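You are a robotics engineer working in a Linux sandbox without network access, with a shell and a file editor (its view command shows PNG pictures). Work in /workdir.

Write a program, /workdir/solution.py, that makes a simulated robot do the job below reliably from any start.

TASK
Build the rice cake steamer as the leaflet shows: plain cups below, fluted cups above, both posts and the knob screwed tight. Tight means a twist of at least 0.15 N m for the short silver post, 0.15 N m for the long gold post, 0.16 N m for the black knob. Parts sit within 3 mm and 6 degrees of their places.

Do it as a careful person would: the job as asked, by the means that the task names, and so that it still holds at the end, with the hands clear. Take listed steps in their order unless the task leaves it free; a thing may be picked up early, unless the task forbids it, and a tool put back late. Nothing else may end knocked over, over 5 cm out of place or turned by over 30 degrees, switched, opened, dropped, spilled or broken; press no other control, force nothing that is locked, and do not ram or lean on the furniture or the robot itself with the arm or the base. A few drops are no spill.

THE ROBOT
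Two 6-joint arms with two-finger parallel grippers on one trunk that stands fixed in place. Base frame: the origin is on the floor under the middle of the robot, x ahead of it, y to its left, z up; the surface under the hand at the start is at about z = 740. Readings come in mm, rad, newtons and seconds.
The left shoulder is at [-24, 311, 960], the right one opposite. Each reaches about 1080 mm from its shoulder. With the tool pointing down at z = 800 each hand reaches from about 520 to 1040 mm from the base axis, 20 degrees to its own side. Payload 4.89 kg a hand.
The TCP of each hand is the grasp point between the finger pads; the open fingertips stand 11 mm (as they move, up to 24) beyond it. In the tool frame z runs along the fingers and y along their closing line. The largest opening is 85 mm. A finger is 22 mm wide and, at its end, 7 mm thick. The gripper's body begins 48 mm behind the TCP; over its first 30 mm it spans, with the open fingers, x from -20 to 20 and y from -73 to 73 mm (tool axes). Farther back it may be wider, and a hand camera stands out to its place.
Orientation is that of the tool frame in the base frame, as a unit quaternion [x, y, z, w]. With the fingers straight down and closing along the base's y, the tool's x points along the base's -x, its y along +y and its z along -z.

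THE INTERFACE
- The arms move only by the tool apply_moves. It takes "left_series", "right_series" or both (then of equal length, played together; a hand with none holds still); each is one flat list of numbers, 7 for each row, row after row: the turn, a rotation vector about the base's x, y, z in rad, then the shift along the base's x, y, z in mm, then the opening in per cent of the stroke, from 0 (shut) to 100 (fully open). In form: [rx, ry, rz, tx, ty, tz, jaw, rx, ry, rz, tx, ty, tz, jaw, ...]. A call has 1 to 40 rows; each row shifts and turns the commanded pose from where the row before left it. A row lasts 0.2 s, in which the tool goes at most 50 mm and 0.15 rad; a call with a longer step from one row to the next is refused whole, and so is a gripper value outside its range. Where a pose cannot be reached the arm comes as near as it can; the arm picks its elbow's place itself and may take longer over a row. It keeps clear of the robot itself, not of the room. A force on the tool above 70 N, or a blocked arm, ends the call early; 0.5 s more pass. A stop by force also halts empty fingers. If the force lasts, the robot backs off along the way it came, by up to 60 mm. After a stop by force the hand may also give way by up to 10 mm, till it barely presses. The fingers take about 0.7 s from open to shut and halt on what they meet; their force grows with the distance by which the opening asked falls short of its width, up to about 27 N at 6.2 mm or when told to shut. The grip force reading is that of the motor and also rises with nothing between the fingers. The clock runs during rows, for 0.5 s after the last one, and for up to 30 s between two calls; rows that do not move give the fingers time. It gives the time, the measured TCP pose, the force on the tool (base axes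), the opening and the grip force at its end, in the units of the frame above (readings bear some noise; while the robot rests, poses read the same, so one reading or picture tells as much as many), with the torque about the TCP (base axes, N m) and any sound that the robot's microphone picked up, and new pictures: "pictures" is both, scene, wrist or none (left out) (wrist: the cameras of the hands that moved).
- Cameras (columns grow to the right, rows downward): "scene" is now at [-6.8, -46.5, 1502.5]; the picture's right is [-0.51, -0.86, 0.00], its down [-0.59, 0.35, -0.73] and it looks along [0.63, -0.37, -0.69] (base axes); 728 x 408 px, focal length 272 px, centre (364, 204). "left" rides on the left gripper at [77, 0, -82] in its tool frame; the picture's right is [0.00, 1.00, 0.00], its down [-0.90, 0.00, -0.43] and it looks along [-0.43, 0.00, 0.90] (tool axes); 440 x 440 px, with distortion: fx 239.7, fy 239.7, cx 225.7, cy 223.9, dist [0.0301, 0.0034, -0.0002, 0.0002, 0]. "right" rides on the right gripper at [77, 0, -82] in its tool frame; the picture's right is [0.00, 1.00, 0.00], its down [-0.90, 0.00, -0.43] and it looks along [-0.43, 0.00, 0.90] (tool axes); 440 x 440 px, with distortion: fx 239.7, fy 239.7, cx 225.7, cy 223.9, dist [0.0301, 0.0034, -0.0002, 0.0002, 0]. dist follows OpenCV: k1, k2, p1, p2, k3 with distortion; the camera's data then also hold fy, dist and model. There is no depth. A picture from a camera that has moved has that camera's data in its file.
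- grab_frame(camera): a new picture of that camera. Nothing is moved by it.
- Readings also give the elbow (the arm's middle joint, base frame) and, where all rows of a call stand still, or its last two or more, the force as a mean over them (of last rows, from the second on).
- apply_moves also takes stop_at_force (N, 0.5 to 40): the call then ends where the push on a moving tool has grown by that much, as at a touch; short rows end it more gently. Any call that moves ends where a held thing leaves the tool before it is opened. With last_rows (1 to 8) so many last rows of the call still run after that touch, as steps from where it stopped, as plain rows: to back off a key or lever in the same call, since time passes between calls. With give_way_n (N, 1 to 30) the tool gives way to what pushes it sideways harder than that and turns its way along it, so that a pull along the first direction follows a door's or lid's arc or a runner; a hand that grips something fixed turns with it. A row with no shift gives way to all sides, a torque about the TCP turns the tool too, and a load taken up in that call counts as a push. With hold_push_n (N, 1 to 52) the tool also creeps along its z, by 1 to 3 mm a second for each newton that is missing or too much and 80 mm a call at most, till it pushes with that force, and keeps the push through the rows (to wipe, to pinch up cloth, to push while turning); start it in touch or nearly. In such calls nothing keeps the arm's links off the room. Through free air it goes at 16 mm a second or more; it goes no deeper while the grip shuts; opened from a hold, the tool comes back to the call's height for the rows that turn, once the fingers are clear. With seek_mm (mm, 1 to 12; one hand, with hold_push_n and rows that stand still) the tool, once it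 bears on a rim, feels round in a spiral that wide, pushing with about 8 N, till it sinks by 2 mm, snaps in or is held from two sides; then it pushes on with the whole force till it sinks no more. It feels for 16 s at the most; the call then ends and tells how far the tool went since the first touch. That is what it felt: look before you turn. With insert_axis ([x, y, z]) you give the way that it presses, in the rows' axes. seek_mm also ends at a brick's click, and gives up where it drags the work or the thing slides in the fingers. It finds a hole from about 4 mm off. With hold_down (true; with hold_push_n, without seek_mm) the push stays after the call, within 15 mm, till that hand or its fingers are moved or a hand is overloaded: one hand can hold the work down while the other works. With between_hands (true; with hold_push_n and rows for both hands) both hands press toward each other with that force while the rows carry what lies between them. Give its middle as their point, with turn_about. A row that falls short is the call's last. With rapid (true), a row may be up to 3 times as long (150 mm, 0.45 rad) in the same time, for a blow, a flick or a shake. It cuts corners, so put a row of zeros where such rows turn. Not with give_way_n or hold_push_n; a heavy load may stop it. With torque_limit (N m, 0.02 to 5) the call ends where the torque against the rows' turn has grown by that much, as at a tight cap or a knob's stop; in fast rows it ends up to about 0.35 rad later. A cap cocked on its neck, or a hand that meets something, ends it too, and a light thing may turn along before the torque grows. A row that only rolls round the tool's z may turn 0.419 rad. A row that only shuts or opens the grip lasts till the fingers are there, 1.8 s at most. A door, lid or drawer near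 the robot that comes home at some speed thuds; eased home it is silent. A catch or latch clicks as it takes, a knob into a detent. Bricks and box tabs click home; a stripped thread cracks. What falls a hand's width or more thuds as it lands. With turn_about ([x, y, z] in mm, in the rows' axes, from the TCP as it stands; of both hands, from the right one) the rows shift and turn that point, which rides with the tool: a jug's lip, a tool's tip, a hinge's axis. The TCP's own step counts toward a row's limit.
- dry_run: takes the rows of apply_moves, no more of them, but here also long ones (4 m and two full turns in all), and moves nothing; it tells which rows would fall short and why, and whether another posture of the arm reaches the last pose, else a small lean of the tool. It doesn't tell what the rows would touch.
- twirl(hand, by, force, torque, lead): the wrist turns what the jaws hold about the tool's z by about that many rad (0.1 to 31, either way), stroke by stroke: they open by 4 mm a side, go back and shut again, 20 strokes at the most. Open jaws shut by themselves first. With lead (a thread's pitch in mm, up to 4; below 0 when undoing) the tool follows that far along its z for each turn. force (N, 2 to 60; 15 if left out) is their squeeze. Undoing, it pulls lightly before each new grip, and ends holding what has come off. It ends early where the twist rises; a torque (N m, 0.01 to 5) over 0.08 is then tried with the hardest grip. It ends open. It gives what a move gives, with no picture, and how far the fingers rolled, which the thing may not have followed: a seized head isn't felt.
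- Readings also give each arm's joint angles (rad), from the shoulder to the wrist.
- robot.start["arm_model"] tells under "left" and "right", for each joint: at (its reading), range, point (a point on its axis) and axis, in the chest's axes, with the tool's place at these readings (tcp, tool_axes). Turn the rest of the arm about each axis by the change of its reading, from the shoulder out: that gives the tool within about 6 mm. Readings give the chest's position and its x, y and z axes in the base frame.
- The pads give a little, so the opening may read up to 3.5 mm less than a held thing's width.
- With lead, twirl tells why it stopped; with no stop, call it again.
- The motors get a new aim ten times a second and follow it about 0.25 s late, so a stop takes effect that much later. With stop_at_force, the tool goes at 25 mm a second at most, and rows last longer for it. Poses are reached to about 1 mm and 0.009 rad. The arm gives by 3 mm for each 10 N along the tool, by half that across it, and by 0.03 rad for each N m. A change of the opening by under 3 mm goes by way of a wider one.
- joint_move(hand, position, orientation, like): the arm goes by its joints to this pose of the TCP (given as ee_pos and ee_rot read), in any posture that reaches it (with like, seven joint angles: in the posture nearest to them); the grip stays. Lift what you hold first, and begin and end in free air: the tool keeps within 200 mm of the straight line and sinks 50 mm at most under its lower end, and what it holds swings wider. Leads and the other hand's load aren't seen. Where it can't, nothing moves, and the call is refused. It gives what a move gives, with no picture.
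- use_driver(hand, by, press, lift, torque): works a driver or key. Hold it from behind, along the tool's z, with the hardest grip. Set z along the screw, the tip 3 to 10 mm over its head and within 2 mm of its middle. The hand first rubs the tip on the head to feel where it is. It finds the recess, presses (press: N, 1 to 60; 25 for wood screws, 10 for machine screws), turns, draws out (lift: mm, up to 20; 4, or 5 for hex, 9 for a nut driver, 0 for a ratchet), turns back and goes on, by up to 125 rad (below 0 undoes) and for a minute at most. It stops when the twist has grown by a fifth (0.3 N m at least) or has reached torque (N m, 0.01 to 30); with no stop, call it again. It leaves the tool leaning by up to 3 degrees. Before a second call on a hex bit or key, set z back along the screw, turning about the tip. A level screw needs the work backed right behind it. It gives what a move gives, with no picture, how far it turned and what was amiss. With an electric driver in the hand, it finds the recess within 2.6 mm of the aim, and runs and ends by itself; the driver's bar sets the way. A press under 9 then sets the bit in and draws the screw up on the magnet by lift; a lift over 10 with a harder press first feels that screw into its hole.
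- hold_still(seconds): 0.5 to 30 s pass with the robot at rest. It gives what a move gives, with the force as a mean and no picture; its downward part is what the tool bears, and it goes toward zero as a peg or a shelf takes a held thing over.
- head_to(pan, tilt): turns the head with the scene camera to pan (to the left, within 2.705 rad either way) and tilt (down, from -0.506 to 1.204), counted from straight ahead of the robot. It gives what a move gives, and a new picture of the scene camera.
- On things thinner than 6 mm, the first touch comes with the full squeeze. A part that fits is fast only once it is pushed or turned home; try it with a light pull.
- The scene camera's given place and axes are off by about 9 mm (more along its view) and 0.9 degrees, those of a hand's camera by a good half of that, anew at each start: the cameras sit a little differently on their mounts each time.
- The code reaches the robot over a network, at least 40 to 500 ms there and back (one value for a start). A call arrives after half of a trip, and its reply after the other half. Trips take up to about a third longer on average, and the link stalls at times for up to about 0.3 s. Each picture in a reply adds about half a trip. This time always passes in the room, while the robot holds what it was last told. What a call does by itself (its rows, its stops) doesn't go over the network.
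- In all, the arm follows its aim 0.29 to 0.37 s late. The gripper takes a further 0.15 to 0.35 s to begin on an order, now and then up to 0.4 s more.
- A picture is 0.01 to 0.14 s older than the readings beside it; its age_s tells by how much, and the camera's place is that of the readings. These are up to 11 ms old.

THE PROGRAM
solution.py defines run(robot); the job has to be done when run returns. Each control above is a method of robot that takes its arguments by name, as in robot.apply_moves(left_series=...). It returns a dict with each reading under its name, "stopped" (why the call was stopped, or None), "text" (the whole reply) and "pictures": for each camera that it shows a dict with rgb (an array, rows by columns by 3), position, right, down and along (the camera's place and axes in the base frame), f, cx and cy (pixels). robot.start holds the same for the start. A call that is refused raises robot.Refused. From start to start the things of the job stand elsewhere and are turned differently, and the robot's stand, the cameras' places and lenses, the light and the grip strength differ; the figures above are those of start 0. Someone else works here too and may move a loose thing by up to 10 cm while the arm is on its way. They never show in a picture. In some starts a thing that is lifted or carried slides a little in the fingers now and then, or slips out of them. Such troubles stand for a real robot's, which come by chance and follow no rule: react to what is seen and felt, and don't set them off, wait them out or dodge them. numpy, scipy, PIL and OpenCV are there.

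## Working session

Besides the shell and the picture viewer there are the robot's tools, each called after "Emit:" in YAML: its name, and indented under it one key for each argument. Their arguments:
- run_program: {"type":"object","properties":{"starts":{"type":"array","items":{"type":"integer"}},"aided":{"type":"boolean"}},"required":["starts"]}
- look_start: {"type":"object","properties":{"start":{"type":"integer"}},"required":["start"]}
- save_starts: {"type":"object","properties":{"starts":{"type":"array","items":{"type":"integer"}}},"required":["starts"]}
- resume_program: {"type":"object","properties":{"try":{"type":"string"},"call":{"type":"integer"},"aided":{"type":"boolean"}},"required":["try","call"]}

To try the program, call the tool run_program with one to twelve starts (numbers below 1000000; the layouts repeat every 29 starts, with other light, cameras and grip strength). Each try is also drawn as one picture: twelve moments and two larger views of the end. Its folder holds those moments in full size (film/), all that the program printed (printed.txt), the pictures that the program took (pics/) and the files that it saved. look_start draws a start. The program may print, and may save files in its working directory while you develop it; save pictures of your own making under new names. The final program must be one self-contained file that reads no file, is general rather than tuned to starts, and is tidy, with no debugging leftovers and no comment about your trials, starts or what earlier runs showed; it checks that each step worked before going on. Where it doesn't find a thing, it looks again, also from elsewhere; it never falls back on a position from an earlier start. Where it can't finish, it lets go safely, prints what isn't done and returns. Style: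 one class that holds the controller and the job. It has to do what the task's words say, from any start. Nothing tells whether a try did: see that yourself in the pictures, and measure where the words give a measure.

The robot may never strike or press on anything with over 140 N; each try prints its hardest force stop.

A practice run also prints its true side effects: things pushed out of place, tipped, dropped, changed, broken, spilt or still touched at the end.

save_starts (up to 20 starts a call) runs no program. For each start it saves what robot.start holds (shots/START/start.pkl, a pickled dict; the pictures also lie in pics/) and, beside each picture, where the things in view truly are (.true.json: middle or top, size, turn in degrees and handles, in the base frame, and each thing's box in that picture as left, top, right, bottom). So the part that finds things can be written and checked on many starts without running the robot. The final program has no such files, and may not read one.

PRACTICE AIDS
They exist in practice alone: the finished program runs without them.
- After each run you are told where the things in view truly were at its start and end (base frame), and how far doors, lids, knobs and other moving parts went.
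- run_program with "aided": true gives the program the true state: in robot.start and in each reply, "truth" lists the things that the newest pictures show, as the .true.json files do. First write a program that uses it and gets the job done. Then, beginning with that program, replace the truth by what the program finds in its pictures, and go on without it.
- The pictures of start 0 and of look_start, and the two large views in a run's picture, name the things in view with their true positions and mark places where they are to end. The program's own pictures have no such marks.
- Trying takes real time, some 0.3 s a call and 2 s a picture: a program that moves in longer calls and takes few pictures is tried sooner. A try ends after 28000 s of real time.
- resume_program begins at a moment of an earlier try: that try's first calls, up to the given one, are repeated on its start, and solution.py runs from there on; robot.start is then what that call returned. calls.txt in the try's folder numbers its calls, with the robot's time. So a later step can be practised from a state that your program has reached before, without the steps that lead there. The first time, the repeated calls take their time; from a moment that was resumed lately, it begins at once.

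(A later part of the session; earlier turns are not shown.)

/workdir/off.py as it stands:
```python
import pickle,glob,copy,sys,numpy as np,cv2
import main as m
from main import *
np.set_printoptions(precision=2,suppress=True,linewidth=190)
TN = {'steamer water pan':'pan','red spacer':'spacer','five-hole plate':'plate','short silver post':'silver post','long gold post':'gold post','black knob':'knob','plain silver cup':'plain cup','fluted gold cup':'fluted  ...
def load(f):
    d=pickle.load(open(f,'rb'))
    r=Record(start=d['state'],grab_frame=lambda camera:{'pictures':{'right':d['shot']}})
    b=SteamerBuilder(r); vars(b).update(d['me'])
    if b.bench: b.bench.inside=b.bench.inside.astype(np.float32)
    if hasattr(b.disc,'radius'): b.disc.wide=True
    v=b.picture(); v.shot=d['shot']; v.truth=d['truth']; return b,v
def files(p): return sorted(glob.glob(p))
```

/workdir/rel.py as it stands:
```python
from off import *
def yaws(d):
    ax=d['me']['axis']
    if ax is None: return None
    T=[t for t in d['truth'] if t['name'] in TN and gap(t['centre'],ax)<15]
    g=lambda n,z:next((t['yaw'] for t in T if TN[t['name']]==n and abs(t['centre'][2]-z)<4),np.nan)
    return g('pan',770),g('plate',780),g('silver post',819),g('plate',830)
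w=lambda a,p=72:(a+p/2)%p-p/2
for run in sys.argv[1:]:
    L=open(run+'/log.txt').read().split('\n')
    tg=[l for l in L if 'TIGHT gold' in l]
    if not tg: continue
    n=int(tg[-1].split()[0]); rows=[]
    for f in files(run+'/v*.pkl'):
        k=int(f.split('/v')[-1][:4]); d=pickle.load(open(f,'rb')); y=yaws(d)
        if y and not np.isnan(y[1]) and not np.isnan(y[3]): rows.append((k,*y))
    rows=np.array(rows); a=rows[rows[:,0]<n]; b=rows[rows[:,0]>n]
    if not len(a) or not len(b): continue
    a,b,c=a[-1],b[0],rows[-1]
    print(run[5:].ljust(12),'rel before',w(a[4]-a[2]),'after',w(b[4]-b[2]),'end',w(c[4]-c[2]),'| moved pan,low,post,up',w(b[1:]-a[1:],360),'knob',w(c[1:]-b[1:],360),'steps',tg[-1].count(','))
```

```bash
cd /workdir && for r in runs/028_* runs/031_*; do echo -n "$r: "; python - "$r" <<'E'
import sys,re
L=open(sys.argv[1]+'/log.txt').read().split('\n')
i=[k for k,l in enumerate(L) if 'lower plate' in l][-1]
j=[k for k,l in enumerate(L) if 'TIGHT gold' in l][-1]
out=[]
for l in L[i:j]:
    if ' holes ' in l: out.append('H'+l.split()[2])
    elif 'grip<close_at' in l or 'grip<let_go' in l: out.append(('c' if 'close' in l else 'o')+re.search(r'q7=(\S+)',l)[1]+'/'+re.search(r' w=(\S+)',l)[1])
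print(' '.join(out))
E
done; python rel.py runs/028_* runs/031_*
```

```text
runs/028_start0: o0.272/33.9 H0.22
runs/028_start1: o0.789/33.9 H-0.21
runs/028_start10: o0.693/33.5 H-0.26
runs/028_start12: o-0.25/33.5 H-0.21
runs/028_start21: o0.346/32.9 H-1.51
runs/028_start27: o0.419/33.5 H-0.46
runs/028_start3: o0.625/32.7 H-9.81 c0.286/23.9 o0.11/34.1 H0.31
runs/028_start8: o0.836/34.0 H-0.19
runs/031_start32: o0.613/33.0 H-0.37
runs/031_start34: o0.07/33.3 H-0.28
runs/031_start35: o0.11/33.5 H-0.21
runs/031_start36: o0.417/33.1 H-0.31
runs/031_start43: o0.469/33.3 H-0.54
runs/031_start44: o0.833/32.9 H-10.29 c0.286/23.3 o0.117/34.1 H-0.45
runs/031_start45: o0.487/32.5 H-13.21 c0.284/23.1 o0.038/33.4 H0.18
runs/031_start46: o0.143/31.7 H-8.05 c0.281/22.0 o0.136/31.4 H-7.57 c0.29/22.5 o0.154/32.1 H-7.45 c0.288/22.4 o0.155/32.3 H-8.83
runs/031_start47: o-0.164/33.7 H-0.02
runs/031_start48: o-0.099/31.6 H-8.79 c0.298/24.3 o0.147/34.6 H-0.04
runs/031_start51: o0.545/32.6 H-10.28 c0.286/23.6 o0.105/34.2 H0.08
runs/031_start53: o0.813/33.2 H-0.40
028_start0   rel before 6.0 after 3.0 end 2.0 | moved pan,low,post,up [-1. -1. -3. -4.] knob [-1. -1. -2. -2.] steps 9
028_start1   rel before 6.0 after 0.0 end -1.0 | moved pan,low,post,up [-3. -3. -7. -9.] knob [-2. -2. -3. -3.] steps 12
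028_start10  rel before 7.0 after 4.0 end 1.0 | moved pan,low,post,up [-1. -1. -3. -4.] knob [ 1.  0. -2. -3.] steps 10
028_start12  rel before 6.0 after 3.0 end 0.0 | moved pan,low,post,up [ 0. -1. -2. -4.] knob [-5. -5. -7. -8.] steps 13
028_start21  rel before 5.0 after -4.0 end -6.0 | moved pan,low,post,up [  0.  -1.  -6. -10.] knob [-1.  0. -2. -2.] steps 20
028_start27  rel before 6.0 after 2.0 end -1.0 | moved pan,low,post,up [ 0. -1. -4. -5.] knob [-1. -1. -3. -4.] steps 9
028_start3   rel before 7.0 after 3.0 end 2.0 | moved pan,low,post,up [ 0. -1. -3. -5.] knob [-5. -5. -5. -6.] steps 12
028_start8   rel before 6.0 after 3.0 end -1.0 | moved pan,low,post,up [ 0. -1. -2. -4.] knob [-4. -3. -6. -7.] steps 10
031_start32  rel before 7.0 after 5.0 end 3.0 | moved pan,low,post,up [-1. -1. -2. -3.] knob [-3. -3. -4. -5.] steps 8
031_start34  rel before 7.0 after 3.0 end -2.0 | moved pan,low,post,up [-2. -2. -5. -6.] knob [-2. -2. -5. -7.] steps 8
031_start35  rel before 7.0 after -1.0 end -4.0 | moved pan,low,post,up [ -3.  -2.  -9. -10.] knob [-3. -3. -5. -6.] steps 11
031_start36  rel before 7.0 after 4.0 end 2.0 | moved pan,low,post,up [-2. -2. -4. -5.] knob [-3. -3. -4. -5.] steps 11
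031_start43  rel before 7.0 after 3.0 end 1.0 | moved pan,low,post,up [-1.  0. -2. -4.] knob [ 0. -1. -2. -3.] steps 9
031_start44  rel before 7.0 after 3.0 end 1.0 | moved pan,low,post,up [-2. -1. -4. -5.] knob [-1. -2. -3. -4.] steps 12
031_start45  rel before 9.0 after 7.0 end 3.0 | moved pan,low,post,up [-1. -1. -2. -3.] knob [-3. -2. -4. -6.] steps 9
031_start46  rel before -2.0 after -6.0 end -8.0 | moved pan,low,post,up [-1. -2. -4. -6.] knob [-1. -1. -3. -3.] steps 11
031_start47  rel before 8.0 after 6.0 end 4.0 | moved pan,low,post,up [ 0.  0. -2. -2.] knob [ 1.  0. -1. -2.] steps 6
031_start48  rel before 7.0 after 0.0 end -1.0 | moved pan,low,post,up [ -9.  -9. -13. -16.] knob [-1. -1. -2. -2.] steps 27
031_start51  rel before 7.0 after 2.0 end 0.0 | moved pan,low,post,up [-1. -2. -5. -7.] knob [-2. -1. -2. -3.] steps 17
031_start53  rel before 8.0 after 5.0 end 4.0 | moved pan,low,post,up [-1.  0. -2. -3.] knob [-1. -2. -2. -3.] steps 9
```

```bash
cd /workdir && python show.py runs/031_start51; cat runs/031_start51/printed.txt
```

```text
== runs/031_start51
23 calib True 740.24 [ 0.4 -0.3  9. ] [-14.7  -7.1  -2.5] | 23 chart 18 | 36 lower spacer 38.30 | #38 seek [0.3, -1.6, -38.0] | 42 fit find_stack 1.00 d 2.05 grow 0.17 err [0.3 0.3] | 53 lower plate 20.60 | 55 lower plate 6.90 | #57 seek [-2.6, 5.2, -0.9] | #59 seek [0.3, 0.1, -0.7] | 59 WITHDRAW | 61 ASIDE plate 0.00 | 66 at [ 836. -176.] | 68 fit find_stack 1.00 d 7.00 grow 0.03 err [ 1.  -0.1] | #76 t=212.7 move<travel rows=15  p=[784.q7=0.419 ['stopped in row 12 (right hand): the held thing left the tool; the commanded pose is now the measured one'] | 76 WITHDRAW | 80 FALLEN plate heaped 0.43 0.00 [ 878.2 -304. ] true [933.0, -346.0, 748.0] 0 | 82 FALLEN plate heaped 0.81 0.00 [ 822.7 -249.6] true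 [822.0, -247.0, 750.0] 1 | 84 FALLEN plate heaped 0.85 0.00 [ 821.8 -247. ] true [822.0, -247.0, 750.0] 1 | 91 fit measure 0.52 d 0.46 grow 0.67 | 97 lower plate 12.60 | #99 seek [-1.0, -0.2, -14.1] | 114 lower silver post -0.10 | 152 TIGHT silver post 25.86 z -4.14 [4, 4, 8, 14, 15, 17, 19, 13, 13, 14, 9, 9, 9, 7, 17, 21, 25] | 156 holes -2.28 0.72 | 215 lower plain cup 1.40 | 237 press -0.27 | 240 press -0.77 | 243 press -0.37 | 246 press -0.47 | 249 press -1.47 | 262 lower plate 28.80 | #264 seek [-3.0, 1.5, -29.0] | 268 holes -10.28 0.47 | 287 lower gold post -0.20 | 326 TIGHT gold post 25.90 z -2.54 [6, 5, 10, 7, 12, 12, 13, 16, 19, 20, 16, 17, 16, 17, 14, 15, 19, 26] | 330 holes -7.33 0.33 | 401 fit check_hold 0.78 d 2.56 grow 0.00 fluted cup tilt 5.36 true 4.95 | 401 WITHDRAW | 403 ASIDE fluted cup 0.00 | 408 at [ 604. -456.] | 413 press -0.67 | 416 press -1.47 | 419 press -10.17 | 422 press -0.47 | 425 press -0.37 | 445 press -0.37 | 448 press -1.57 | 451 press -0.17 | 454 press -0.37 | 457 press -0.27 | 471 lower cover 0.10 | 482 ASIDE knob -0.50 | 488 at [ 608. -452.] | 501 lower knob 12.11 | #503 seek [-0.7, 0.3, -5.8] | #505 seek [-5.2, -1.6, -0.2] | #507 seek [-0.1, 0.3, -0.2] | 507 WITHDRAW | 509 ASIDE knob -0.00 | 514 at [ 620. -532.] | 516 FALLEN knob upturned 0.87 0.00 [ 619.3 -532.7] true [620.0, -533.0, 752.0] 0 | 516 PLAN 0.26 0.61 13.61 | 521 ASIDE knob -0.96 | 528 at [ 596. -600.] | 531 FALLEN knob lying 0.86 180.60 [ 590.4 -597.2] true [592.0, -597.0, 755.0] 90 | 531 PLAN 0.01 0.61 13.61 | 536 ASIDE knob -0.96 | 542 at [ 528. -616.] | 542 WITHDRAW | 546 fit find_stack 0.97 d 6.21 grow 0.12 err [0.8 0.7] | 557 lower knob 2.20 | 561 NOT TIGHT knob 2.56 z 4.56 [] | 562 WITHDRAW | 564 ASIDE knob 0.00 | 569 at [ 608. -456.] | 571 fit find_stack 0.94 d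 8.30 grow 0.15 err [1.2 0. ] | 588 measure knob [ 600.4 -455.5] err [ 0.6 -1.6] | 594 lower knob 5.40 | #596 seek [0.3, 0.5, -11.0] | 596 WITHDRAW | 598 ASIDE knob 0.00 | 603 at [ 736. -312.] | 605 FALLEN knob lying 0.85 96.60 [ 726.9 -309.9] | 605 PLAN -1.46 0.61 13.61 | 610 ASIDE knob -0.96 | 615 at [ 696. -252.] | 615 WITHDRAW | 619 fit find_stack 1.00 d 12.24 grow 0.23 err [0.5 0.2] | 630 lower knob 4.70 | 673 TIGHT knob 38.15 z -1.04 [5, 5, 10, 10, 13, 8, 10, 8, 9, 11, 15, 17, 25] | 675 WITHDRAW
  end #679 t=1810.2 move<tra
Setback: the plate does not go down on the rod.
Setback: the plate slipped out of the fingers.
Setback: the fluted cup has shifted in the fingers.
Setback: the knob does not go down on the rod.
Setback: the knob has missed its thread.
Setback: the knob does not go down on the rod.
The steamer is built.
```

```bash
cd /workdir; grep -h "TIGHT" runs/028_*/log.txt runs/031_*/log.txt | cut -c1-170
```

```text
108 TIGHT silver post 25.74 z -3.13 [6, 8, 5, 9, 11, 10, 12, 10, 10, 13, 16, 17, 20, 22, 20, 27]
263 TIGHT gold post 25.51 z -1.73 [4, 5, 9, 5, 11, 15, 13, 21, 19, 25]
429 TIGHT knob 38.73 z -3.73 [5, 2, 4, 5, 9, 6, 9, 8, 13, 12, 15, 10, 9, 10, 13, 3, 17, 21, 24]
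109 TIGHT silver post 25.39 z -0.97 [4, 5, 10, 14, 10, 12, 16, 19, 27]
261 TIGHT gold post 25.59 z -1.67 [0, 10, 6, 8, 11, 9, 12, 18, 21, 17, 21, 22, 25]
423 TIGHT knob 38.22 z -1.67 [4, 6, 8, 7, 11, 11, 9, 14, 16, 18, 19, 17, 29]
104 TIGHT silver post 25.41 z -0.06 [0, 2, 6, 11, 14, 20, 22, 28]
264 TIGHT gold post 25.48 z -0.56 [1, 5, 11, 8, 13, 13, 14, 21, 18, 22, 24]
451 TIGHT knob 38.35 z 0.64 [4, 6, 10, 8, 8, 8, 10, 12, 11, 18, 14, 16, 15, 21, 18, 22, 26]
109 TIGHT silver post 25.84 z -2.07 [2, 5, 9, 10, 14, 18, 16, 21, 22, 20, 13, 13, 12, 9, 16, 15, 21, 26]
257 TIGHT gold post 25.63 z -0.67 [2, 8, 4, 10, 10, 12, 12, 14, 21, 17, 19, 19, 22, 25]
415 TIGHT knob 38.44 z -0.87 [6, 5, 6, 6, 12, 10, 15, 13, 22, 14, 21, 22, 19, 21, 20, 25]
101 TIGHT silver post 25.54 z -1.36 [-1, 4, 11, 12, 15, 16, 13, 10, 10, 19, 20, 23]
325 TIGHT gold post 25.99 z -1.96 [4, 7, 8, 11, 10, 9, 16, 14, 17, 15, 20, 18, 22, 21, 16, 11, 16, 20, 18, 14, 28]
497 TIGHT knob 38.35 z -3.16 [6, 8, 9, 7, 12, 10, 11, 10, 17, 14, 10, 15, 15, 17, 15, 20, 27]
97 TIGHT silver post 25.45 z -1.87 [4, 5, 7, 11, 11, 15, 14, 16, 24]
239 TIGHT gold post 25.58 z -0.47 [4, 5, 6, 12, 15, 13, 15, 21, 4, 23]
395 TIGHT knob 38.28 z -1.27 [7, 6, 9, 6, 18, 11, 9, 15, 22, 11, 22, 18, 17, 23]
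117 TIGHT silver post 26.22 z -4.45 [5, 4, 8, 9, 11, 16, 16, 22, 21, 19, 18, 9, 12, 9, 12, 10, 12, 4, 20, 4, 11, 18, 24]
302 TIGHT gold post 25.66 z -1.75 [1, 4, 7, 14, 22, 16, 13, 12, 16, 18, 21, 19, 23]
457 TIGHT knob 38.13 z -0.35 [2, 3, 10, 8, 8, 9, 7, 9, 14, 13, 23]
122 TIGHT silver post 25.70 z -2.68 [0, 7, 7, 11, 16, 9, 12, 10, 11, 13, 14, 19, 22, 24]
318 TIGHT gold post 25.48 z -0.58 [5, 7, 8, 10, 8, 14, 14, 22, 18, 18, 24]
512 TIGHT knob 38.90 z -4.28 [4, 3, 1, 4, 7, 9, 6, 11, 11, 9, 12, 13, 18, 12, 12, 10, 13, 4, 21, 19, 24]
100 TIGHT silver post 25.41 z -0.71 [2, 4, 8, 5, 11, 19, 21, 25]
258 TIGHT gold post 25.46 z 0.69 [3, 4, 7, 9, 11, 14, 18, 22, 24]
427 TIGHT knob 38.17 z -1.21 [3, 6, 8, 1, 15, 9, 10, 9, 14, 18, 17, 28]
101 TIGHT silver post 25.34 z -0.66 [2, 3, 10, 12, 13, 13, 17, 25]
259 TIGHT gold post 25.46 z -1.16 [2, 5, 7, 10, 17, 12, 18, 17, 26]
432 TIGHT knob 38.35 z -0.26 [2, 4, 7, 10, 7, 14, 19, 16, 17, 14, 21, 15, 19, 26]
104 TIGHT silver post 25.59 z -2.00 [2, 2, 13, 10, 15, 14, 9, 15, 17, 11, 15, 15, 25]
265 TIGHT gold post 25.54 z -1.30 [4, 5, 9, 8, 9, 10, 10, 18, 15, 18, 21, 25]
435 TIGHT knob 38.32 z -0.20 [7, 4, 8, 9, 9, 10, 6, 16, 13, 18, 19, 17, 22, 22, 27]
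97 TIGHT silver post 25.36 z -0.93 [4, 2, 7, 12, 16, 17, 25]
255 TIGHT gold post 25.61 z -1.03 [0, 5, 4, 12, 12, 11, 11, 15, 13, 21, 20, 28]
426 TIGHT knob 38.25 z -2.23 [3, 2, 8, 3, 11, 7, 18, 16, 11, 21, 17, 23]
111 TIGHT silver post 25.33 z -1.51 [4, 7, 10, 11, 17, 13, 22, 25]
267 TIGHT gold post 25.43 z -1.51 [5, 5, 10, 11, 15, 14, 20, 19, 21, 25]
436 TIGHT knob 38.22 z -1.11 [0, 6, 10, 7, 9, 12, 9, 12, 21, 14, 16, 22, 23]
101 TIGHT silver post 25.68 z -4.17 [0, 4, 6, 12, 18, 8, 10, 7, 11, 9, 16, 24]
274 TIGHT gold post 25.73 z -1.97 [0, 3, 10, 4, 6, 11, 15, 15, 18, 15, 14, 19, 23]
447 TIGHT knob 38.30 z -1.57 [5, 6, 9, 2, 10, 1, 9, 8, 9, 10, 12, 16, 24]
96 TIGHT silver post 25.41 z -1.67 [5, 4, 4, 14, 17, 19, 22, 26]
266 TIGHT gold post 25.43 z -1.17 [3, 6, 11, 13, 8, 9, 13, 15, 20, 24]
450 TIGHT knob 38.30 z -1.17 [7, 5, 8, 9, 11, 14, 12, 8, 16, 16, 12, 20, 18, 18, 20, 25]
121 TIGHT silver post 25.56 z -2.05 [6, 11, 4, 13, 12, 7, 14, 21, 18, 17, 24]
318 TIGHT gold post 25.47 z -1.25 [4, 8, 11, 11, 8, 10, 13, 16, 16, 22, 22, 23]
491 TIGHT knob 38.26 z -2.15 [2, 8, 6, 9, 10, 11, 9, 15, 8, 11, 18, 20, 18, 21, 23]
99 TIGHT silver post 25.51 z -0.97 [2, 6, 7, 12, 18, 17, 12, 21, 22, 27]
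256 TIGHT gold post 25.35 z -0.47 [3, 4, 5, 15, 16, 15, 23]
507 TIGHT knob 38.23 z -1.37 [1, 4, 8, 11, 12, 5, 12, 21, 19, 17, 18, 15, 24]
120 TIGHT silver post 25.51 z -1.94 [1, 6, 4, 13, 10, 12, 17, 17, 22, 26]
309 TIGHT gold post 26.62 z -3.44 [2, 8, 8, 9, 9, 7, 14, 19, 13, 18, 17, 15, 15, 7, 7, 13, 14, 9, 6, 19, 18, 16, 21, 21, 16, 7, 18, 24]
479 TIGHT knob 38.12 z -2.34 [3, 3, 6, 7, 10, 13, 4, 23]
152 TIGHT silver post 25.86 z -4.14 [4, 4, 8, 14, 15, 17, 19, 13, 13, 14, 9, 9, 9, 7, 17, 21, 25]
326 TIGHT gold post 25.90 z -2.54 [6, 5, 10, 7, 12, 12, 13, 16, 19, 20, 16, 17, 16, 17, 14, 15, 19, 26]
561 NOT TIGHT knob 2.56 z 4.56 []
673 TIGHT knob 38.15 z -1.04 [5, 5, 10, 10, 13, 8, 10, 8, 9, 11, 15, 17, 25]
104 TIGHT silver post 25.75 z -1.63 [2, 1, 7, 10, 12, 18, 20, 18, 16, 13, 9, 21, 22, 21, 28]
261 TIGHT gold post 25.44 z -0.93 [2, 8, 5, 8, 11, 10, 15, 15, 22, 23]
463 TIGHT knob 38.25 z -1.73 [4, 5, 4, 3, 14, 15, 14, 16, 17, 17, 22, 24]
```

```bash
cd /workdir && grep -n "" runs/031_start51/log.txt | sed -n '/476 /,$p' | cut -c1-260 | sed -n 1,175p
```

```text
578:  #476 t=1192.0 move<travel rows=33  p=[635.6, -413.4, 859.2] F=[0.0, -0.2, -1.0] Tz=-0.04 w=47.0 g=0.0 q7=2.569 
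579:477 measure knob [ 662. -404.] err [-0.5  0.6]
580:  #478 t=1194.8 move<pick rows=4  p=[650.5, -406.9, 795.5] F=[-0.2, -0.4, 0.1] Tz=0.01 w=47.0 g=0.0 q7=2.604 
581:  #479 t=1197.5 shift<pick rows=8 {'stop_at_force': 5} p=[658.0, -405.9, 772.3] F=[-0.1, -0.3, 0.5] Tz=0.01 w=47.0 g=0.0 q7=2.609 
582:480 measure knob [ 661.5 -403.4] [ 661.7 -403.8]
583:  #481 t=1200.5 grip<pick rows=1  p=[658.0, -405.9, 772.3] F=[-0.5, 0.3, -0.6] Tz=0.04 w=30.5 g=24.1 q7=2.609 
584:  #482 t=1202.3 shift<pick rows=4  p=[655.2, -407.1, 783.7] F=[0.4, -0.5, 0.5] Tz=-0.02 w=30.5 g=23.5 q7=2.606 
585:482 ASIDE knob -0.50
586:  #483 t=1205.9 move<travel rows=10  p=[603.3, -453.4, 958.1] F=[-0.6, 0.3, -0.2] Tz=-0.03 w=30.5 g=24.1 q7=2.574 
587:  #484 t=1214.9 shift<set_aside rows=40 {'stop_at_force': 5} p=[605.6, -453.4, 801.8] F=[0.3, 0.0, 0.6] Tz=0.0 w=30.5 g=23.7 q7=2.576 
588:  #485 t=1216.8 shift<set_aside rows=4 {'stop_at_force': 5} p=[604.6, -453.3, 790.8] F=[0.0, 0.0, -0.2] Tz=0.0 w=30.5 g=24.2 q7=2.576 
589:  #486 t=1220.1 shift<set_aside rows=24 {'stop_at_force': 2.5} p=[604.3, -454.1, 772.6] F=[0.2, 0.4, 0.1] Tz=0.0 w=30.5 g=23.7 q7=2.574 ["stopped in row 12 (right hand): the force on the tool changed by as much as was asked; the commanded pose now lies on 
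590:  #487 t=1221.8 grip<let_go rows=1  p=[604.3, -454.1, 772.6] F=[-0.3, 0.5, 0.5] Tz=0.0 w=40.6 g=0.0 q7=2.574 
591:  #488 t=1223.7 shift<let_go rows=4  p=[605.3, -454.7, 807.2] F=[0.7, -0.2, -0.5] Tz=-0.01 w=40.6 g=0.0 q7=2.574 
592:488 at [ 608. -452.]
593:  #489 t=1233.2 move<travel rows=40  p=[609.6, -453.9, 950.7] F=[-0.1, 0.1, -0.4] Tz=-0.01 w=46.8 g=0.1 q7=-0.41 
594:  #490 t=1235.6 move<travel rows=7  p=[610.6, -455.0, 857.2] F=[-0.2, 0.0, 0.6] Tz=0.0 w=46.8 g=0.1 q7=-0.44 
595:491 measure knob [ 608. -454.] [ 607.1 -453.9]
596:  #492 t=1238.4 move<pick rows=4  p=[607.4, -456.3, 795.1] F=[-0.2, 0.0, -0.3] Tz=-0.04 w=46.8 g=0.1 q7=-0.445 
597:  #493 t=1241.1 shift<pick rows=8 {'stop_at_force': 5} p=[607.8, -456.5, 769.2] F=[0.0, -0.2, 0.2] Tz=-0.01 w=46.8 g=0.0 q7=-0.445 
598:494 measure knob [ 607.1 -453.9] err [-0.3  0.3]
599:  #495 t=1244.1 grip<pick rows=1  p=[607.9, -456.5, 769.3] F=[-0.5, 0.0, 0.8] Tz=-0.01 w=30.6 g=24.2 q7=-0.442 
600:  #496 t=1245.7 shift<pick rows=3  p=[607.8, -456.4, 781.5] F=[0.2, 0.0, -0.4] Tz=0.02 w=30.6 g=24.1 q7=-0.442 
601:  #497 t=1249.9 move<travel rows=15  p=[764.6, -483.4, 953.5] F=[0.0, -0.5, -0.3] Tz=-0.01 w=30.6 g=23.3 q7=0.281 
602:498 fit bring_over 0.85 d 1.14 grow 0.00
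603:  #499 t=1252.7 move<hold_over rows=5  p=[765.5, -483.0, 945.3] F=[-0.3, -0.8, 3.3] Tz=0.01 w=30.6 g=23.5 q7=0.29 
604:  #500 t=1254.1 shift<hold_over rows=2  p=[765.6, -482.9, 945.3] F=[-0.9, -0.2, 3.0] Tz=0.03 w=30.6 g=23.9 q7=0.29 
605:  #501 t=1255.6 shift<lower rows=11 {'stop_at_force': 3} p=[765.7, -482.9, 945.4] F=[-0.7, 0.0, 0.7] Tz=0.02 w=30.6 g=23.8 q7=0.29 ["stopped in row 3 (right hand): the force on the tool changed by as much as was asked; the commanded pose now lies on the ro
606:501 lower knob 12.11
607:  #502 t=1257.7 put_on_rod<run_down rows=5 {'hold_push_n': 6} p=[765.6, -482.8, 945.3] F=[1.5, -0.9, 5.5] Tz=0.02 w=30.6 g=24.0 q7=0.29 
608:  #503 t=1261.2 put_on_rod<run_down rows=3 {'hold_push_n': 7, 'seek_mm': 3} p=[764.9, -482.2, 939.4] F=[0.7, 0.0, 0.4] Tz=0.01 w=30.6 g=24.2 q7=0.288 ['the right tool went since the first touch: [-0.7, 0.3, -5.8]', 'stopped in row 3 (right hand): it sank a
609:  #504 t=1263.3 put_on_rod<run_down rows=5 {'hold_push_n': 6} p=[764.9, -482.2, 939.4] F=[-1.7, 0.2, 5.5] Tz=0.01 w=30.6 g=24.1 q7=0.288 
610:  #505 t=1280.5 put_on_rod<run_down rows=3 {'hold_push_n': 7, 'seek_mm': 5} p=[759.7, -483.9, 939.2] F=[-0.2, -4.7, 5.8] Tz=0.01 w=30.6 g=24.0 q7=0.286 ['the right tool went since the first touch: [-5.2, -1.6, -0.2]']
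611:  #506 t=1282.6 put_on_rod<run_down rows=5 {'hold_push_n': 6} p=[759.7, -483.8, 939.2] F=[-1.1, -2.6, 6.7] Tz=0.01 w=30.6 g=24.0 q7=0.286 
612:  #507 t=1299.8 put_on_rod<run_down rows=3 {'hold_push_n': 7, 'seek_mm': 4} p=[759.6, -483.5, 939.0] F=[-1.1, 3.0, 7.2] Tz=-0.03 w=30.6 g=23.5 q7=0.291 ['the right tool went since the first touch: [-0.1, 0.3, -0.2]']
613:507 WITHDRAW
614:  #509 t=1302.1 shift<withdraw rows=3  p=[759.3, -484.3, 951.6] F=[0.2, 0.3, -0.2] Tz=0.0 w=30.6 g=24.3 q7=0.281 
615:509 ASIDE knob -0.00
616:  #510 t=1305.0 move<travel rows=7  p=[618.9, -533.7, 929.9] F=[-0.1, 0.7, 0.3] Tz=0.0 w=30.6 g=24.2 q7=-0.237 
617:  #511 t=1313.7 shift<set_aside rows=38 {'stop_at_force': 5} p=[620.5, -533.3, 786.7] F=[0.1, 0.3, 0.1] Tz=0.0 w=30.6 g=23.9 q7=-0.236 
618:  #512 t=1316.2 shift<set_aside rows=24 {'stop_at_force': 2.5} p=[620.3, -532.7, 775.2] F=[0.4, -0.6, 0.4] Tz=-0.02 w=30.6 g=23.8 q7=-0.234 ["stopped in row 8 (right hand): the force on the tool changed by as much as was asked; the commanded pose now lies 
619:  #513 t=1317.9 grip<let_go rows=1  p=[620.3, -532.6, 775.2] F=[0.7, 0.5, -0.3] Tz=0.01 w=40.5 g=0.1 q7=-0.234 
620:  #514 t=1319.7 shift<let_go rows=4  p=[619.4, -533.5, 809.4] F=[-0.5, -0.1, -0.4] Tz=-0.03 w=40.5 g=0.2 q7=-0.236 
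621:514 at [ 620. -532.]
622:  #515 t=1323.2 move<travel rows=12  p=[683.2, -542.3, 871.3] F=[1.3, 0.9, 8.8] Tz=0.03 w=87.0 g=1.5 q7=-0.199 
623:516 FALLEN knob upturned 0.87 0.00 [ 619.3 -532.7] true [620.0, -533.0, 752.0] 0
624:516 PLAN 0.26 0.61 13.61
625:  #517 t=1330.4 move<travel rows=15  p=[605.1, -535.8, 950.3] F=[-0.1, -0.3, -0.4] Tz=0.01 w=48.4 g=0.0 q7=-0.82 
626:  #518 t=1339.4 shift<close_at rows=40 {'stop_at_force': 4} p=[606.0, -536.3, 830.5] F=[-0.4, 0.8, 0.2] Tz=-0.02 w=48.4 g=0.0 q7=-0.82 
627:  #519 t=1344.9 shift<close_at rows=22 {'stop_at_force': 4} p=[606.2, -535.8, 767.3] F=[0.5, -0.2, 0.7] Tz=0.01 w=48.4 g=0.1 q7=-0.819 
628:  #520 t=1347.2 grip<close_at rows=1  p=[606.2, -535.8, 767.2] F=[0.1, -0.1, -0.3] Tz=-0.02 w=32.0 g=23.3 q7=-0.819 
629:  #521 t=1348.9 shift<stand_up rows=3  p=[605.9, -536.7, 779.7] F=[0.4, -0.9, -0.1] Tz=0.0 w=32.0 g=23.3 q7=-0.82 
630:521 ASIDE knob -0.96
631:  #522 t=1358.4 move<travel rows=40  p=[581.7, -589.8, 959.4] F=[-0.1, -1.3, 0.4] Tz=-0.01 w=32.0 g=24.3 q7=1.95 
632:  #523 t=1361.8 move<travel rows=12  p=[576.7, -598.2, 951.9] F=[-0.3, 0.7, -0.2] Tz=-0.01 w=32.0 g=24.1 q7=2.625 
633:  #524 t=1370.9 shift<set_aside rows=40 {'stop_at_force': 5} p=[577.8, -599.4, 791.4] F=[-0.6, 0.4, 0.0] Tz=-0.01 w=32.0 g=23.6 q7=2.625 
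634:  #525 t=1372.5 shift<set_aside rows=3 {'stop_at_force': 5} p=[577.6, -599.2, 784.2] F=[-0.4, -0.5, -0.4] Tz=0.0 w=32.0 g=23.7 q7=2.625 
635:  #526 t=1375.5 shift<set_aside rows=24 {'stop_at_force': 2.5} p=[577.2, -598.1, 770.2] F=[0.4, -0.2, 0.5] Tz=0.01 w=32.0 g=23.4 q7=2.627 ["stopped in row 10 (right hand): the force on the tool changed by as much as was asked; the commanded pose now lies o
636:  #527 t=1377.2 grip<let_go rows=1  p=[577.2, -598.1, 770.2] F=[-0.1, 0.4, 0.1] Tz=0.0 w=41.6 g=0.1 q7=2.627 
637:  #528 t=1379.1 shift<let_go rows=4  p=[578.1, -598.6, 804.2] F=[0.4, 0.1, 0.1] Tz=0.02 w=41.6 g=0.0 q7=2.627 
638:528 at [ 596. -600.]
639:  #529 t=1388.2 move<travel rows=40  p=[656.8, -620.4, 951.4] F=[-0.2, -0.6, 0.7] Tz=-0.04 w=84.8 g=0.1 q7=-0.201 
640:  #530 t=1390.1 move<travel rows=4  p=[657.1, -620.6, 869.1] F=[-0.1, -0.8, -0.3] Tz=0.02 w=84.8 g=0.0 q7=-0.201 
641:531 FALLEN knob lying 0.86 180.60 [ 590.4 -597.2] true [592.0, -597.0, 755.0] 90
642:531 PLAN 0.01 0.61 13.61
643:  #532 t=1397.2 move<travel rows=14  p=[582.1, -596.5, 916.2] F=[-1.0, 1.5, 0.7] Tz=0.0 w=47.8 g=0.0 q7=-0.668 
644:  #533 t=1406.3 shift<close_at rows=40 {'stop_at_force': 4} p=[581.0, -597.8, 795.7] F=[0.3, 0.0, 0.1] Tz=0.01 w=47.8 g=0.1 q7=-0.672 
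645:  #534 t=1409.6 shift<close_at rows=11 {'stop_at_force': 4} p=[581.5, -597.0, 766.1] F=[-0.2, 0.4, 0.5] Tz=-0.01 w=47.8 g=0.0 q7=-0.67 
646:  #535 t=1411.9 grip<close_at rows=1  p=[581.5, -597.0, 766.1] F=[-0.3, -0.8, 1.0] Tz=-0.03 w=33.2 g=23.5 q7=-0.67 
647:  #536 t=1413.6 shift<stand_up rows=3  p=[581.6, -597.0, 777.4] F=[-0.6, -0.1, 0.3] Tz=-0.01 w=33.2 g=23.5 q7=-0.67 
648:536 ASIDE knob -0.96
649:  #537 t=1423.1 move<travel rows=40  p=[522.8, -612.4, 877.5] F=[-0.8, -0.1, -0.4] Tz=0.0 w=32.2 g=23.8 q7=2.039 
650:  #538 t=1426.2 move<travel rows=10  p=[514.8, -613.5, 868.8] F=[0.2, -0.3, 0.2] Tz=-0.02 w=32.2 g=23.8 q7=2.538 
651:  #539 t=1431.6 shift<set_aside rows=24 {'stop_at_force': 5} p=[514.6, -614.7, 786.5] F=[-0.7, 0.6, -0.4] Tz=0.01 w=32.2 g=23.6 q7=2.536 ["right hand out of reach, approached as far as the arm can: row 22 (row 22: the arm would meet the robot's body; short
652:  #540 t=1437.5 shift<set_aside rows=24 {'stop_at_force': 2.5} p=[514.5, -614.6, 786.5] F=[-0.4, 0.4, -1.2] Tz=-0.06 w=32.2 g=23.9 q7=2.536 
653:  #541 t=1439.2 grip<let_go rows=1  p=[514.5, -614.7, 786.4] F=[0.3, 0.8, 0.3] Tz=-0.02 w=41.6 g=0.1 q7=2.538 
654:  #542 t=1441.1 shift<let_go rows=4  p=[514.0, -613.7, 820.7] F=[0.1, -0.4, -0.4] Tz=0.03 w=42.3 g=0.1 q7=2.539 
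655:542 at [ 528. -616.]
656:542 WITHDRAW
657:  #544 t=1444.0 shift<withdraw rows=6  p=[514.8, -615.1, 852.6] F=[-0.2, 1.0, -0.2] Tz=-0.01 w=42.3 g=0.1 q7=2.539 
658:  #545 t=1452.1 move<travel rows=35  p=[802.2, -504.4, 1032.6] F=[0.7, -0.3, -0.1] Tz=0.01 w=85.2 g=0.1 q7=0.271 
659:546 fit find_stack 0.97 d 6.21 grow 0.12 err [0.8 0.7]
660:  #547 t=1457.1 move<travel rows=14  p=[527.1, -616.2, 857.9] F=[-0.7, 0.1, 0.0] Tz=0.01 w=47.4 g=0.0 q7=-0.099 
661:548 measure knob [ 528. -610.] err [-0.3  0.3]
662:  #549 t=1460.0 move<pick rows=4  p=[529.7, -610.7, 793.8] F=[-0.4, 0.6, -0.3] Tz=0.0 w=47.4 g=0.0 q7=-0.089 
663:  #550 t=1462.6 shift<pick rows=8 {'stop_at_force': 5} p=[528.5, -611.5, 768.9] F=[-0.1, 0.1, 0.4] Tz=0.01 w=47.4 g=0.1 q7=-0.091 
664:551 measure knob [ 528.7 -610.7] err [-0.8  0.1]
665:  #552 t=1465.6 grip<pick rows=1  p=[528.5, -611.4, 769.1] F=[0.4, 0.2, 0.4] Tz=0.0 w=31.1 g=23.7 q7=-0.091 
666:  #553 t=1467.2 shift<pick rows=3  p=[528.2, -612.1, 780.6] F=[-0.7, 0.3, -0.4] Tz=0.05 w=31.1 g=24.0 q7=-0.093 
667:  #554 t=1471.4 move<travel rows=15  p=[759.4, -484.2, 955.0] F=[1.4, 0.4, -1.1] Tz=-0.01 w=31.1 g=23.3 q7=0.281 
668:555 fit bring_over 0.85 d 0.80 grow 0.00
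669:  #556 t=1474.2 move<hold_over rows=5  p=[758.9, -484.2, 945.3] F=[-0.3, 0.6, 0.5] Tz=0.0 w=31.1 g=23.7 q7=0.29 
670:  #557 t=1476.6 shift<lower rows=11 {'stop_at_force': 3} p=[759.3, -484.4, 935.3] F=[0.1, -0.2, 1.1] Tz=-0.01 w=31.1 g=24.0 q7=0.29 ["stopped in row 8 (right hand): the force on the tool changed by as much as was asked; the commanded pose now lies on the r
671:557 lower knob 2.20
672:  #558 t=1479.5 roll<roll rows=9 {'hold_push_n': 5, 'torque_limit': 0.14} p=[759.4, -484.3, 934.9] F=[-1.0, -1.7, 4.2] Tz=0.01 w=31.0 g=23.8 q7=2.852 
673:  #559 t=1481.5 grip<regrip rows=1  p=[759.5, -484.3, 935.1] F=[0.4, -0.2, -0.9] Tz=-0.01 w=41.6 g=0.1 q7=2.855 
674:  #560 t=1485.4 roll<roll rows=14  p=[759.6, -484.1, 931.5] F=[0.0, -2.7, 1.3] Tz=0.02 w=41.9 g=0.9 q7=-2.644 
675:  #561 t=1487.2 grip<regrip rows=1  p=[759.6, -483.6, 931.8] F=[-1.2, -0.7, -0.3] Tz=-0.01 w=25.3 g=23.9 q7=-2.642 
676:561 NOT TIGHT knob 2.56 z 4.56 []
677:  #562 t=1490.1 shift<run_down rows=9 {'stop_at_force': 5} p=[759.2, -484.2, 946.7] F=[0.2, 0.7, -0.2] Tz=-0.01 w=25.3 g=23.9 q7=-2.644 
678:562 WITHDRAW
679:  #564 t=1492.2 shift<withdraw rows=2  p=[759.0, -484.1, 954.7] F=[0.5, 0.9, -0.8] Tz=0.0 w=25.3 g=23.9 q7=-2.644 
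680:564 ASIDE knob 0.00
681:  #565 t=1499.7 move<travel rows=30  p=[607.9, -455.5, 928.6] F=[-0.7, -0.1, 0.3] Tz=-0.02 w=25.3 g=23.9 q7=-0.248 
682:  #566 t=1508.3 shift<set_aside rows=38 {'stop_at_force': 5} p=[608.1, -456.5, 784.9] F=[-0.4, 0.2, 0.9] Tz=0.01 w=25.3 g=24.4 q7=-0.25 
683:  #567 t=1511.0 shift<set_aside rows=24 {'stop_at_force': 2.5} p=[608.5, -456.5, 774.4] F=[0.3, 0.2, 0.7] Tz=-0.02 w=25.3 g=23.5 q7=-0.25 ["stopped in row 9 (right hand): the force on the tool changed by as much as was asked; the commanded pose now lies on
684:  #568 t=1512.9 grip<let_go rows=1  p=[608.5, -456.5, 774.4] F=[0.7, 0.6, -0.1] Tz=0.0 w=35.0 g=0.0 q7=-0.25 
685:  #569 t=1514.7 shift<let_go rows=4  p=[607.6, -456.3, 807.5] F=[-0.1, -0.3, 0.5] Tz=0.03 w=35.0 g=0.1 q7=-0.25 
686:569 at [ 608. -456.]
687:  #570 t=1518.7 move<travel rows=14  p=[797.1, -507.1, 1031.9] F=[-0.5, 0.0, -0.1] Tz=0.01 w=85.2 g=0.1 q7=0.271 
688:571 fit find_stack 0.94 d 8.30 grow 0.15 err [1.2 0. ]
689:  #572 t=1523.4 move<travel rows=13  p=[609.2, -455.7, 858.4] F=[0.2, 0.9, -0.9] Tz=0.01 w=47.4 g=0.2 q7=-0.349 
690:573 measure knob [ 600. -456.] [ 599.6 -456. ]
691:  #574 t=1526.3 move<pick rows=4  p=[600.3, -456.8, 795.4] F=[0.0, 1.3, -0.1] Tz=-0.03 w=47.4 g=0.1 q7=-0.347 
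692:  #575 t=1528.9 shift<pick rows=8 {'stop_at_force': 5} p=[599.6, -455.7, 769.8] F=[0.2, 0.0, 0.3] Tz=-0.01 w=47.4 g=0.0 q7=-0.346 
693:576 measure knob [ 599.6 -456. ] err [ 0.8 -0. ]
694:  #577 t=1531.5 grip<pick rows=1  p=[599.7, -455.7, 769.8] F=[0.1, 0.0, -0.2] Tz=0.0 w=24.4 g=24.0 q7=-0.346 
695:  #578 t=1533.4 grip<pick rows=1  p=[599.7, -455.7, 769.8] F=[0.2, -0.3, -0.5] Tz=0.03 w=47.6 g=0.0 q7=-0.346 
696:  #579 t=1535.4 shift<pick rows=5  p=[600.4, -455.8, 809.7] F=[0.0, 0.8, 0.2] Tz=0.0 w=47.6 g=0.0 q7=-0.346 
697:  #580 t=1539.3 move<travel rows=14  p=[801.7, -499.6, 1032.3] F=[0.8, -0.3, -0.6] Tz=0.02 w=85.3 g=0.2 q7=0.274 
698:581 fit find_stack 0.96 d 0.58 grow 0.15 err [0.7 0.3]
699:  #582 t=1542.5 move<travel rows=7  p=[651.9, -459.0, 1010.3] F=[0.6, 0.0, 0.5] Tz=0.03 w=85.3 g=0.1 q7=-0.216 
700:  #584 t=1547.5 move<travel rows=13  p=[602.1, -455.2, 857.7] F=[-0.1, -0.3, 0.3] Tz=-0.01 w=47.1 g=0.0 q7=0.353 
701:585 measure knob [ 600. -456.] [ 600.4 -455.5]
702:  #586 t=1550.4 move<pick rows=4  p=[600.9, -455.8, 793.6] F=[1.2, -0.4, -0.1] Tz=0.0 w=47.1 g=0.2 q7=0.354 
703:  #587 t=1553.0 shift<pick rows=8 {'stop_at_force': 5} p=[600.4, -455.5, 770.0] F=[-0.5, 0.2, -0.5] Tz=-0.01 w=47.1 g=0.1 q7=0.354 
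704:588 measure knob [ 600.4 -455.5] err [ 0.6 -1.6]
705:  #589 t=1556.0 grip<pick rows=1  p=[600.4, -455.6, 770.3] F=[0.3, 0.0, 1.1] Tz=-0.01 w=30.5 g=23.5 q7=0.354 
706:  #590 t=1557.7 shift<pick rows=3  p=[600.6, -454.0, 781.1] F=[-0.1, 1.2, -0.1] Tz=-0.01 w=30.5 g=24.1 q7=0.358 
707:  #591 t=1561.4 move<travel rows=13  p=[763.3, -476.0, 956.2] F=[-0.4, -0.4, -0.3] Tz=0.01 w=30.5 g=24.3 q7=0.297 
708:592 fit bring_over 0.83 d 0.66 grow 0.00
709:  #593 t=1564.1 move<hold_over rows=5  p=[764.1, -476.6, 945.9] F=[-0.1, 0.2, -0.6] Tz=0.0 w=30.5 g=23.8 q7=0.3 
710:  #594 t=1566.2 shift<lower rows=10 {'stop_at_force': 3} p=[763.0, -477.0, 939.7] F=[0.3, 0.0, 1.5] Tz=-0.01 w=30.5 g=24.1 q7=0.298 ["stopped in row 6 (right hand): the force on the tool changed by as much as was asked; the commanded pose now lies on the r
711:594 lower knob 5.40
712:  #595 t=1568.3 put_on_rod<run_down rows=5 {'hold_push_n': 6} p=[763.1, -476.9, 939.4] F=[-0.8, -0.3, 6.2] Tz=0.03 w=30.5 g=23.7 q7=0.298 
713:  #596 t=1582.4 put_on_rod<run_down rows=3 {'hold_push_n': 7, 'seek_mm': 3} p=[763.6, -476.3, 928.5] F=[1.9, -1.7, -0.1] Tz=0.03 w=28.0 g=23.9 q7=0.311 ['the right tool went since the first touch: [0.3, 0.5, -11.0]', 'stopped in row 3 (right hand): it sank
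714:596 WITHDRAW
715:  #598 t=1585.1 shift<withdraw rows=5  p=[763.1, -476.5, 954.8] F=[0.5, -0.2, -1.0] Tz=-0.01 w=24.9 g=24.0 q7=0.311 
716:598 ASIDE knob 0.00
717:  #599 t=1588.6 move<travel rows=10  p=[735.7, -310.8, 915.6] F=[0.3, 0.1, -0.2] Tz=-0.01 w=24.9 g=23.7 q7=-0.194 
718:  #600 t=1596.5 shift<set_aside rows=34 {'stop_at_force': 5} p=[736.6, -311.7, 786.2] F=[-0.1, 0.5, 0.1] Tz=-0.01 w=24.9 g=23.8 q7=-0.194 
719:  #601 t=1599.8 shift<set_aside rows=24 {'stop_at_force': 2.5} p=[736.1, -311.8, 769.9] F=[-0.1, -0.1, 0.2] Tz=-0.01 w=24.9 g=24.0 q7=-0.194 ["stopped in row 12 (right hand): the force on the tool changed by as much as was asked; the commanded pose now lie
720:  #602 t=1601.9 grip<let_go rows=1  p=[736.1, -311.8, 769.9] F=[-0.6, -1.1, -0.9] Tz=-0.01 w=34.7 g=0.1 q7=-0.194 
721:  #603 t=1603.8 shift<let_go rows=4  p=[736.2, -311.7, 803.5] F=[-0.5, -0.6, 0.1] Tz=0.01 w=34.7 g=0.0 q7=-0.194 
722:603 at [ 736. -312.]
723:  #604 t=1607.3 move<travel rows=12  p=[799.6, -302.4, 868.4] F=[0.6, 0.2, -0.5] Tz=0.0 w=85.1 g=0.0 q7=-0.169 
724:605 FALLEN knob lying 0.85 96.60 [ 726.9 -309.9]
725:605 PLAN -1.46 0.61 13.61
726:  #606 t=1616.6 move<travel rows=25  p=[726.0, -300.1, 951.0] F=[-0.5, -0.3, 0.0] Tz=0.0 w=48.3 g=0.2 q7=1.644 
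727:  #607 t=1625.7 shift<close_at rows=40 {'stop_at_force': 4} p=[725.9, -300.1, 830.6] F=[-0.2, -0.3, -0.9] Tz=0.02 w=48.3 g=0.1 q7=1.644 
728:  #608 t=1631.1 shift<close_at rows=22 {'stop_at_force': 4} p=[725.5, -300.4, 768.0] F=[-0.4, -0.6, 0.5] Tz=0.0 w=48.3 g=0.1 q7=1.644 
729:  #609 t=1633.5 grip<close_at rows=1  p=[725.7, -300.4, 768.1] F=[-0.3, 0.1, 0.7] Tz=0.01 w=32.0 g=23.5 q7=1.649 
730:  #610 t=1635.2 shift<stand_up rows=3  p=[724.8, -299.9, 779.7] F=[0.1, 0.0, -0.4] Tz=0.01 w=32.0 g=22.9 q7=1.651 
731:610 ASIDE knob -0.96
732:  #611 t=1642.9 move<travel rows=31  p=[683.8, -258.3, 931.7] F=[0.1, 0.0, 0.4] Tz=-0.01 w=32.0 g=23.7 q7=2.721 
733:  #612 t=1651.7 shift<set_aside rows=39 {'stop_at_force': 5} p=[684.2, -258.1, 779.5] F=[0.3, -0.4, -0.2] Tz=-0.02 w=31.6 g=23.2 q7=2.721 
734:  #613 t=1655.0 shift<set_aside rows=24 {'stop_at_force': 2.5} p=[684.1, -258.8, 764.0] F=[0.6, 0.2, 0.7] Tz=0.03 w=31.6 g=22.9 q7=2.719 ["stopped in row 12 (right hand): the force on the tool changed by as much as was asked; the commanded pose now lies on
735:  #614 t=1656.7 grip<let_go rows=1  p=[684.0, -258.8, 764.0] F=[0.9, -1.1, 0.5] Tz=0.0 w=41.4 g=0.0 q7=2.719 
736:  #615 t=1658.6 shift<let_go rows=4  p=[684.1, -258.8, 798.2] F=[-0.3, 0.2, -0.8] Tz=-0.01 w=41.4 g=0.1 q7=2.719 
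737:615 at [ 696. -252.]
738:615 WITHDRAW
739:  #617 t=1663.0 shift<withdraw rows=14  p=[683.5, -258.1, 899.1] F=[0.0, -0.2, -0.8] Tz=-0.01 w=41.4 g=0.1 q7=2.721 
740:  #618 t=1669.7 move<travel rows=28  p=[801.4, -500.5, 1032.0] F=[-0.5, 0.0, 0.0] Tz=0.01 w=85.2 g=0.0 q7=0.279 
741:619 fit find_stack 1.00 d 12.24 grow 0.23 err [0.5 0.2]
742:  #620 t=1674.7 move<travel rows=14  p=[695.6, -252.2, 859.4] F=[-0.2, 0.9, 0.1] Tz=0.03 w=47.4 g=0.1 q7=0.621 
743:621 measure knob [ 692. -254.] err [-0.7  0.7]
744:  #622 t=1677.5 move<pick rows=4  p=[692.6, -253.1, 793.8] F=[0.6, -0.5, 0.1] Tz=-0.02 w=47.4 g=0.0 q7=0.616 
745:  #623 t=1680.2 shift<pick rows=8 {'stop_at_force': 5} p=[692.2, -253.3, 768.6] F=[-0.7, -0.2, 0.7] Tz=0.0 w=47.4 g=0.0 q7=0.616 
746:624 measure knob [ 692.3 -253.3] err [-0.5  0.6]
747:  #625 t=1683.2 grip<pick rows=1  p=[692.2, -253.3, 768.6] F=[-0.1, 0.3, -0.3] Tz=-0.02 w=32.3 g=23.5 q7=0.616 
748:  #626 t=1684.9 shift<pick rows=3  p=[692.2, -253.1, 780.1] F=[0.4, 0.6, -0.7] Tz=-0.02 w=32.3 g=23.3 q7=0.616 
749:  #627 t=1688.6 move<travel rows=13  p=[752.8, -480.8, 952.8] F=[0.4, 0.6, -0.1] Tz=0.0 w=32.3 g=23.2 q7=0.281 
750:628 fit bring_over 0.85 d 0.97 grow 0.00
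751:  #629 t=1691.3 move<hold_over rows=5  p=[752.2, -481.4, 942.8] F=[-0.5, 0.1, -0.8] Tz=-0.01 w=32.3 g=23.5 q7=0.288 
752:  #630 t=1693.4 shift<lower rows=10 {'stop_at_force': 3} p=[752.0, -481.4, 937.3] F=[-0.5, 0.0, -0.1] Tz=-0.02 w=32.3 g=23.6 q7=0.288 ["stopped in row 6 (right hand): the force on the tool changed by as much as was asked; the commanded pose now lies on the
```

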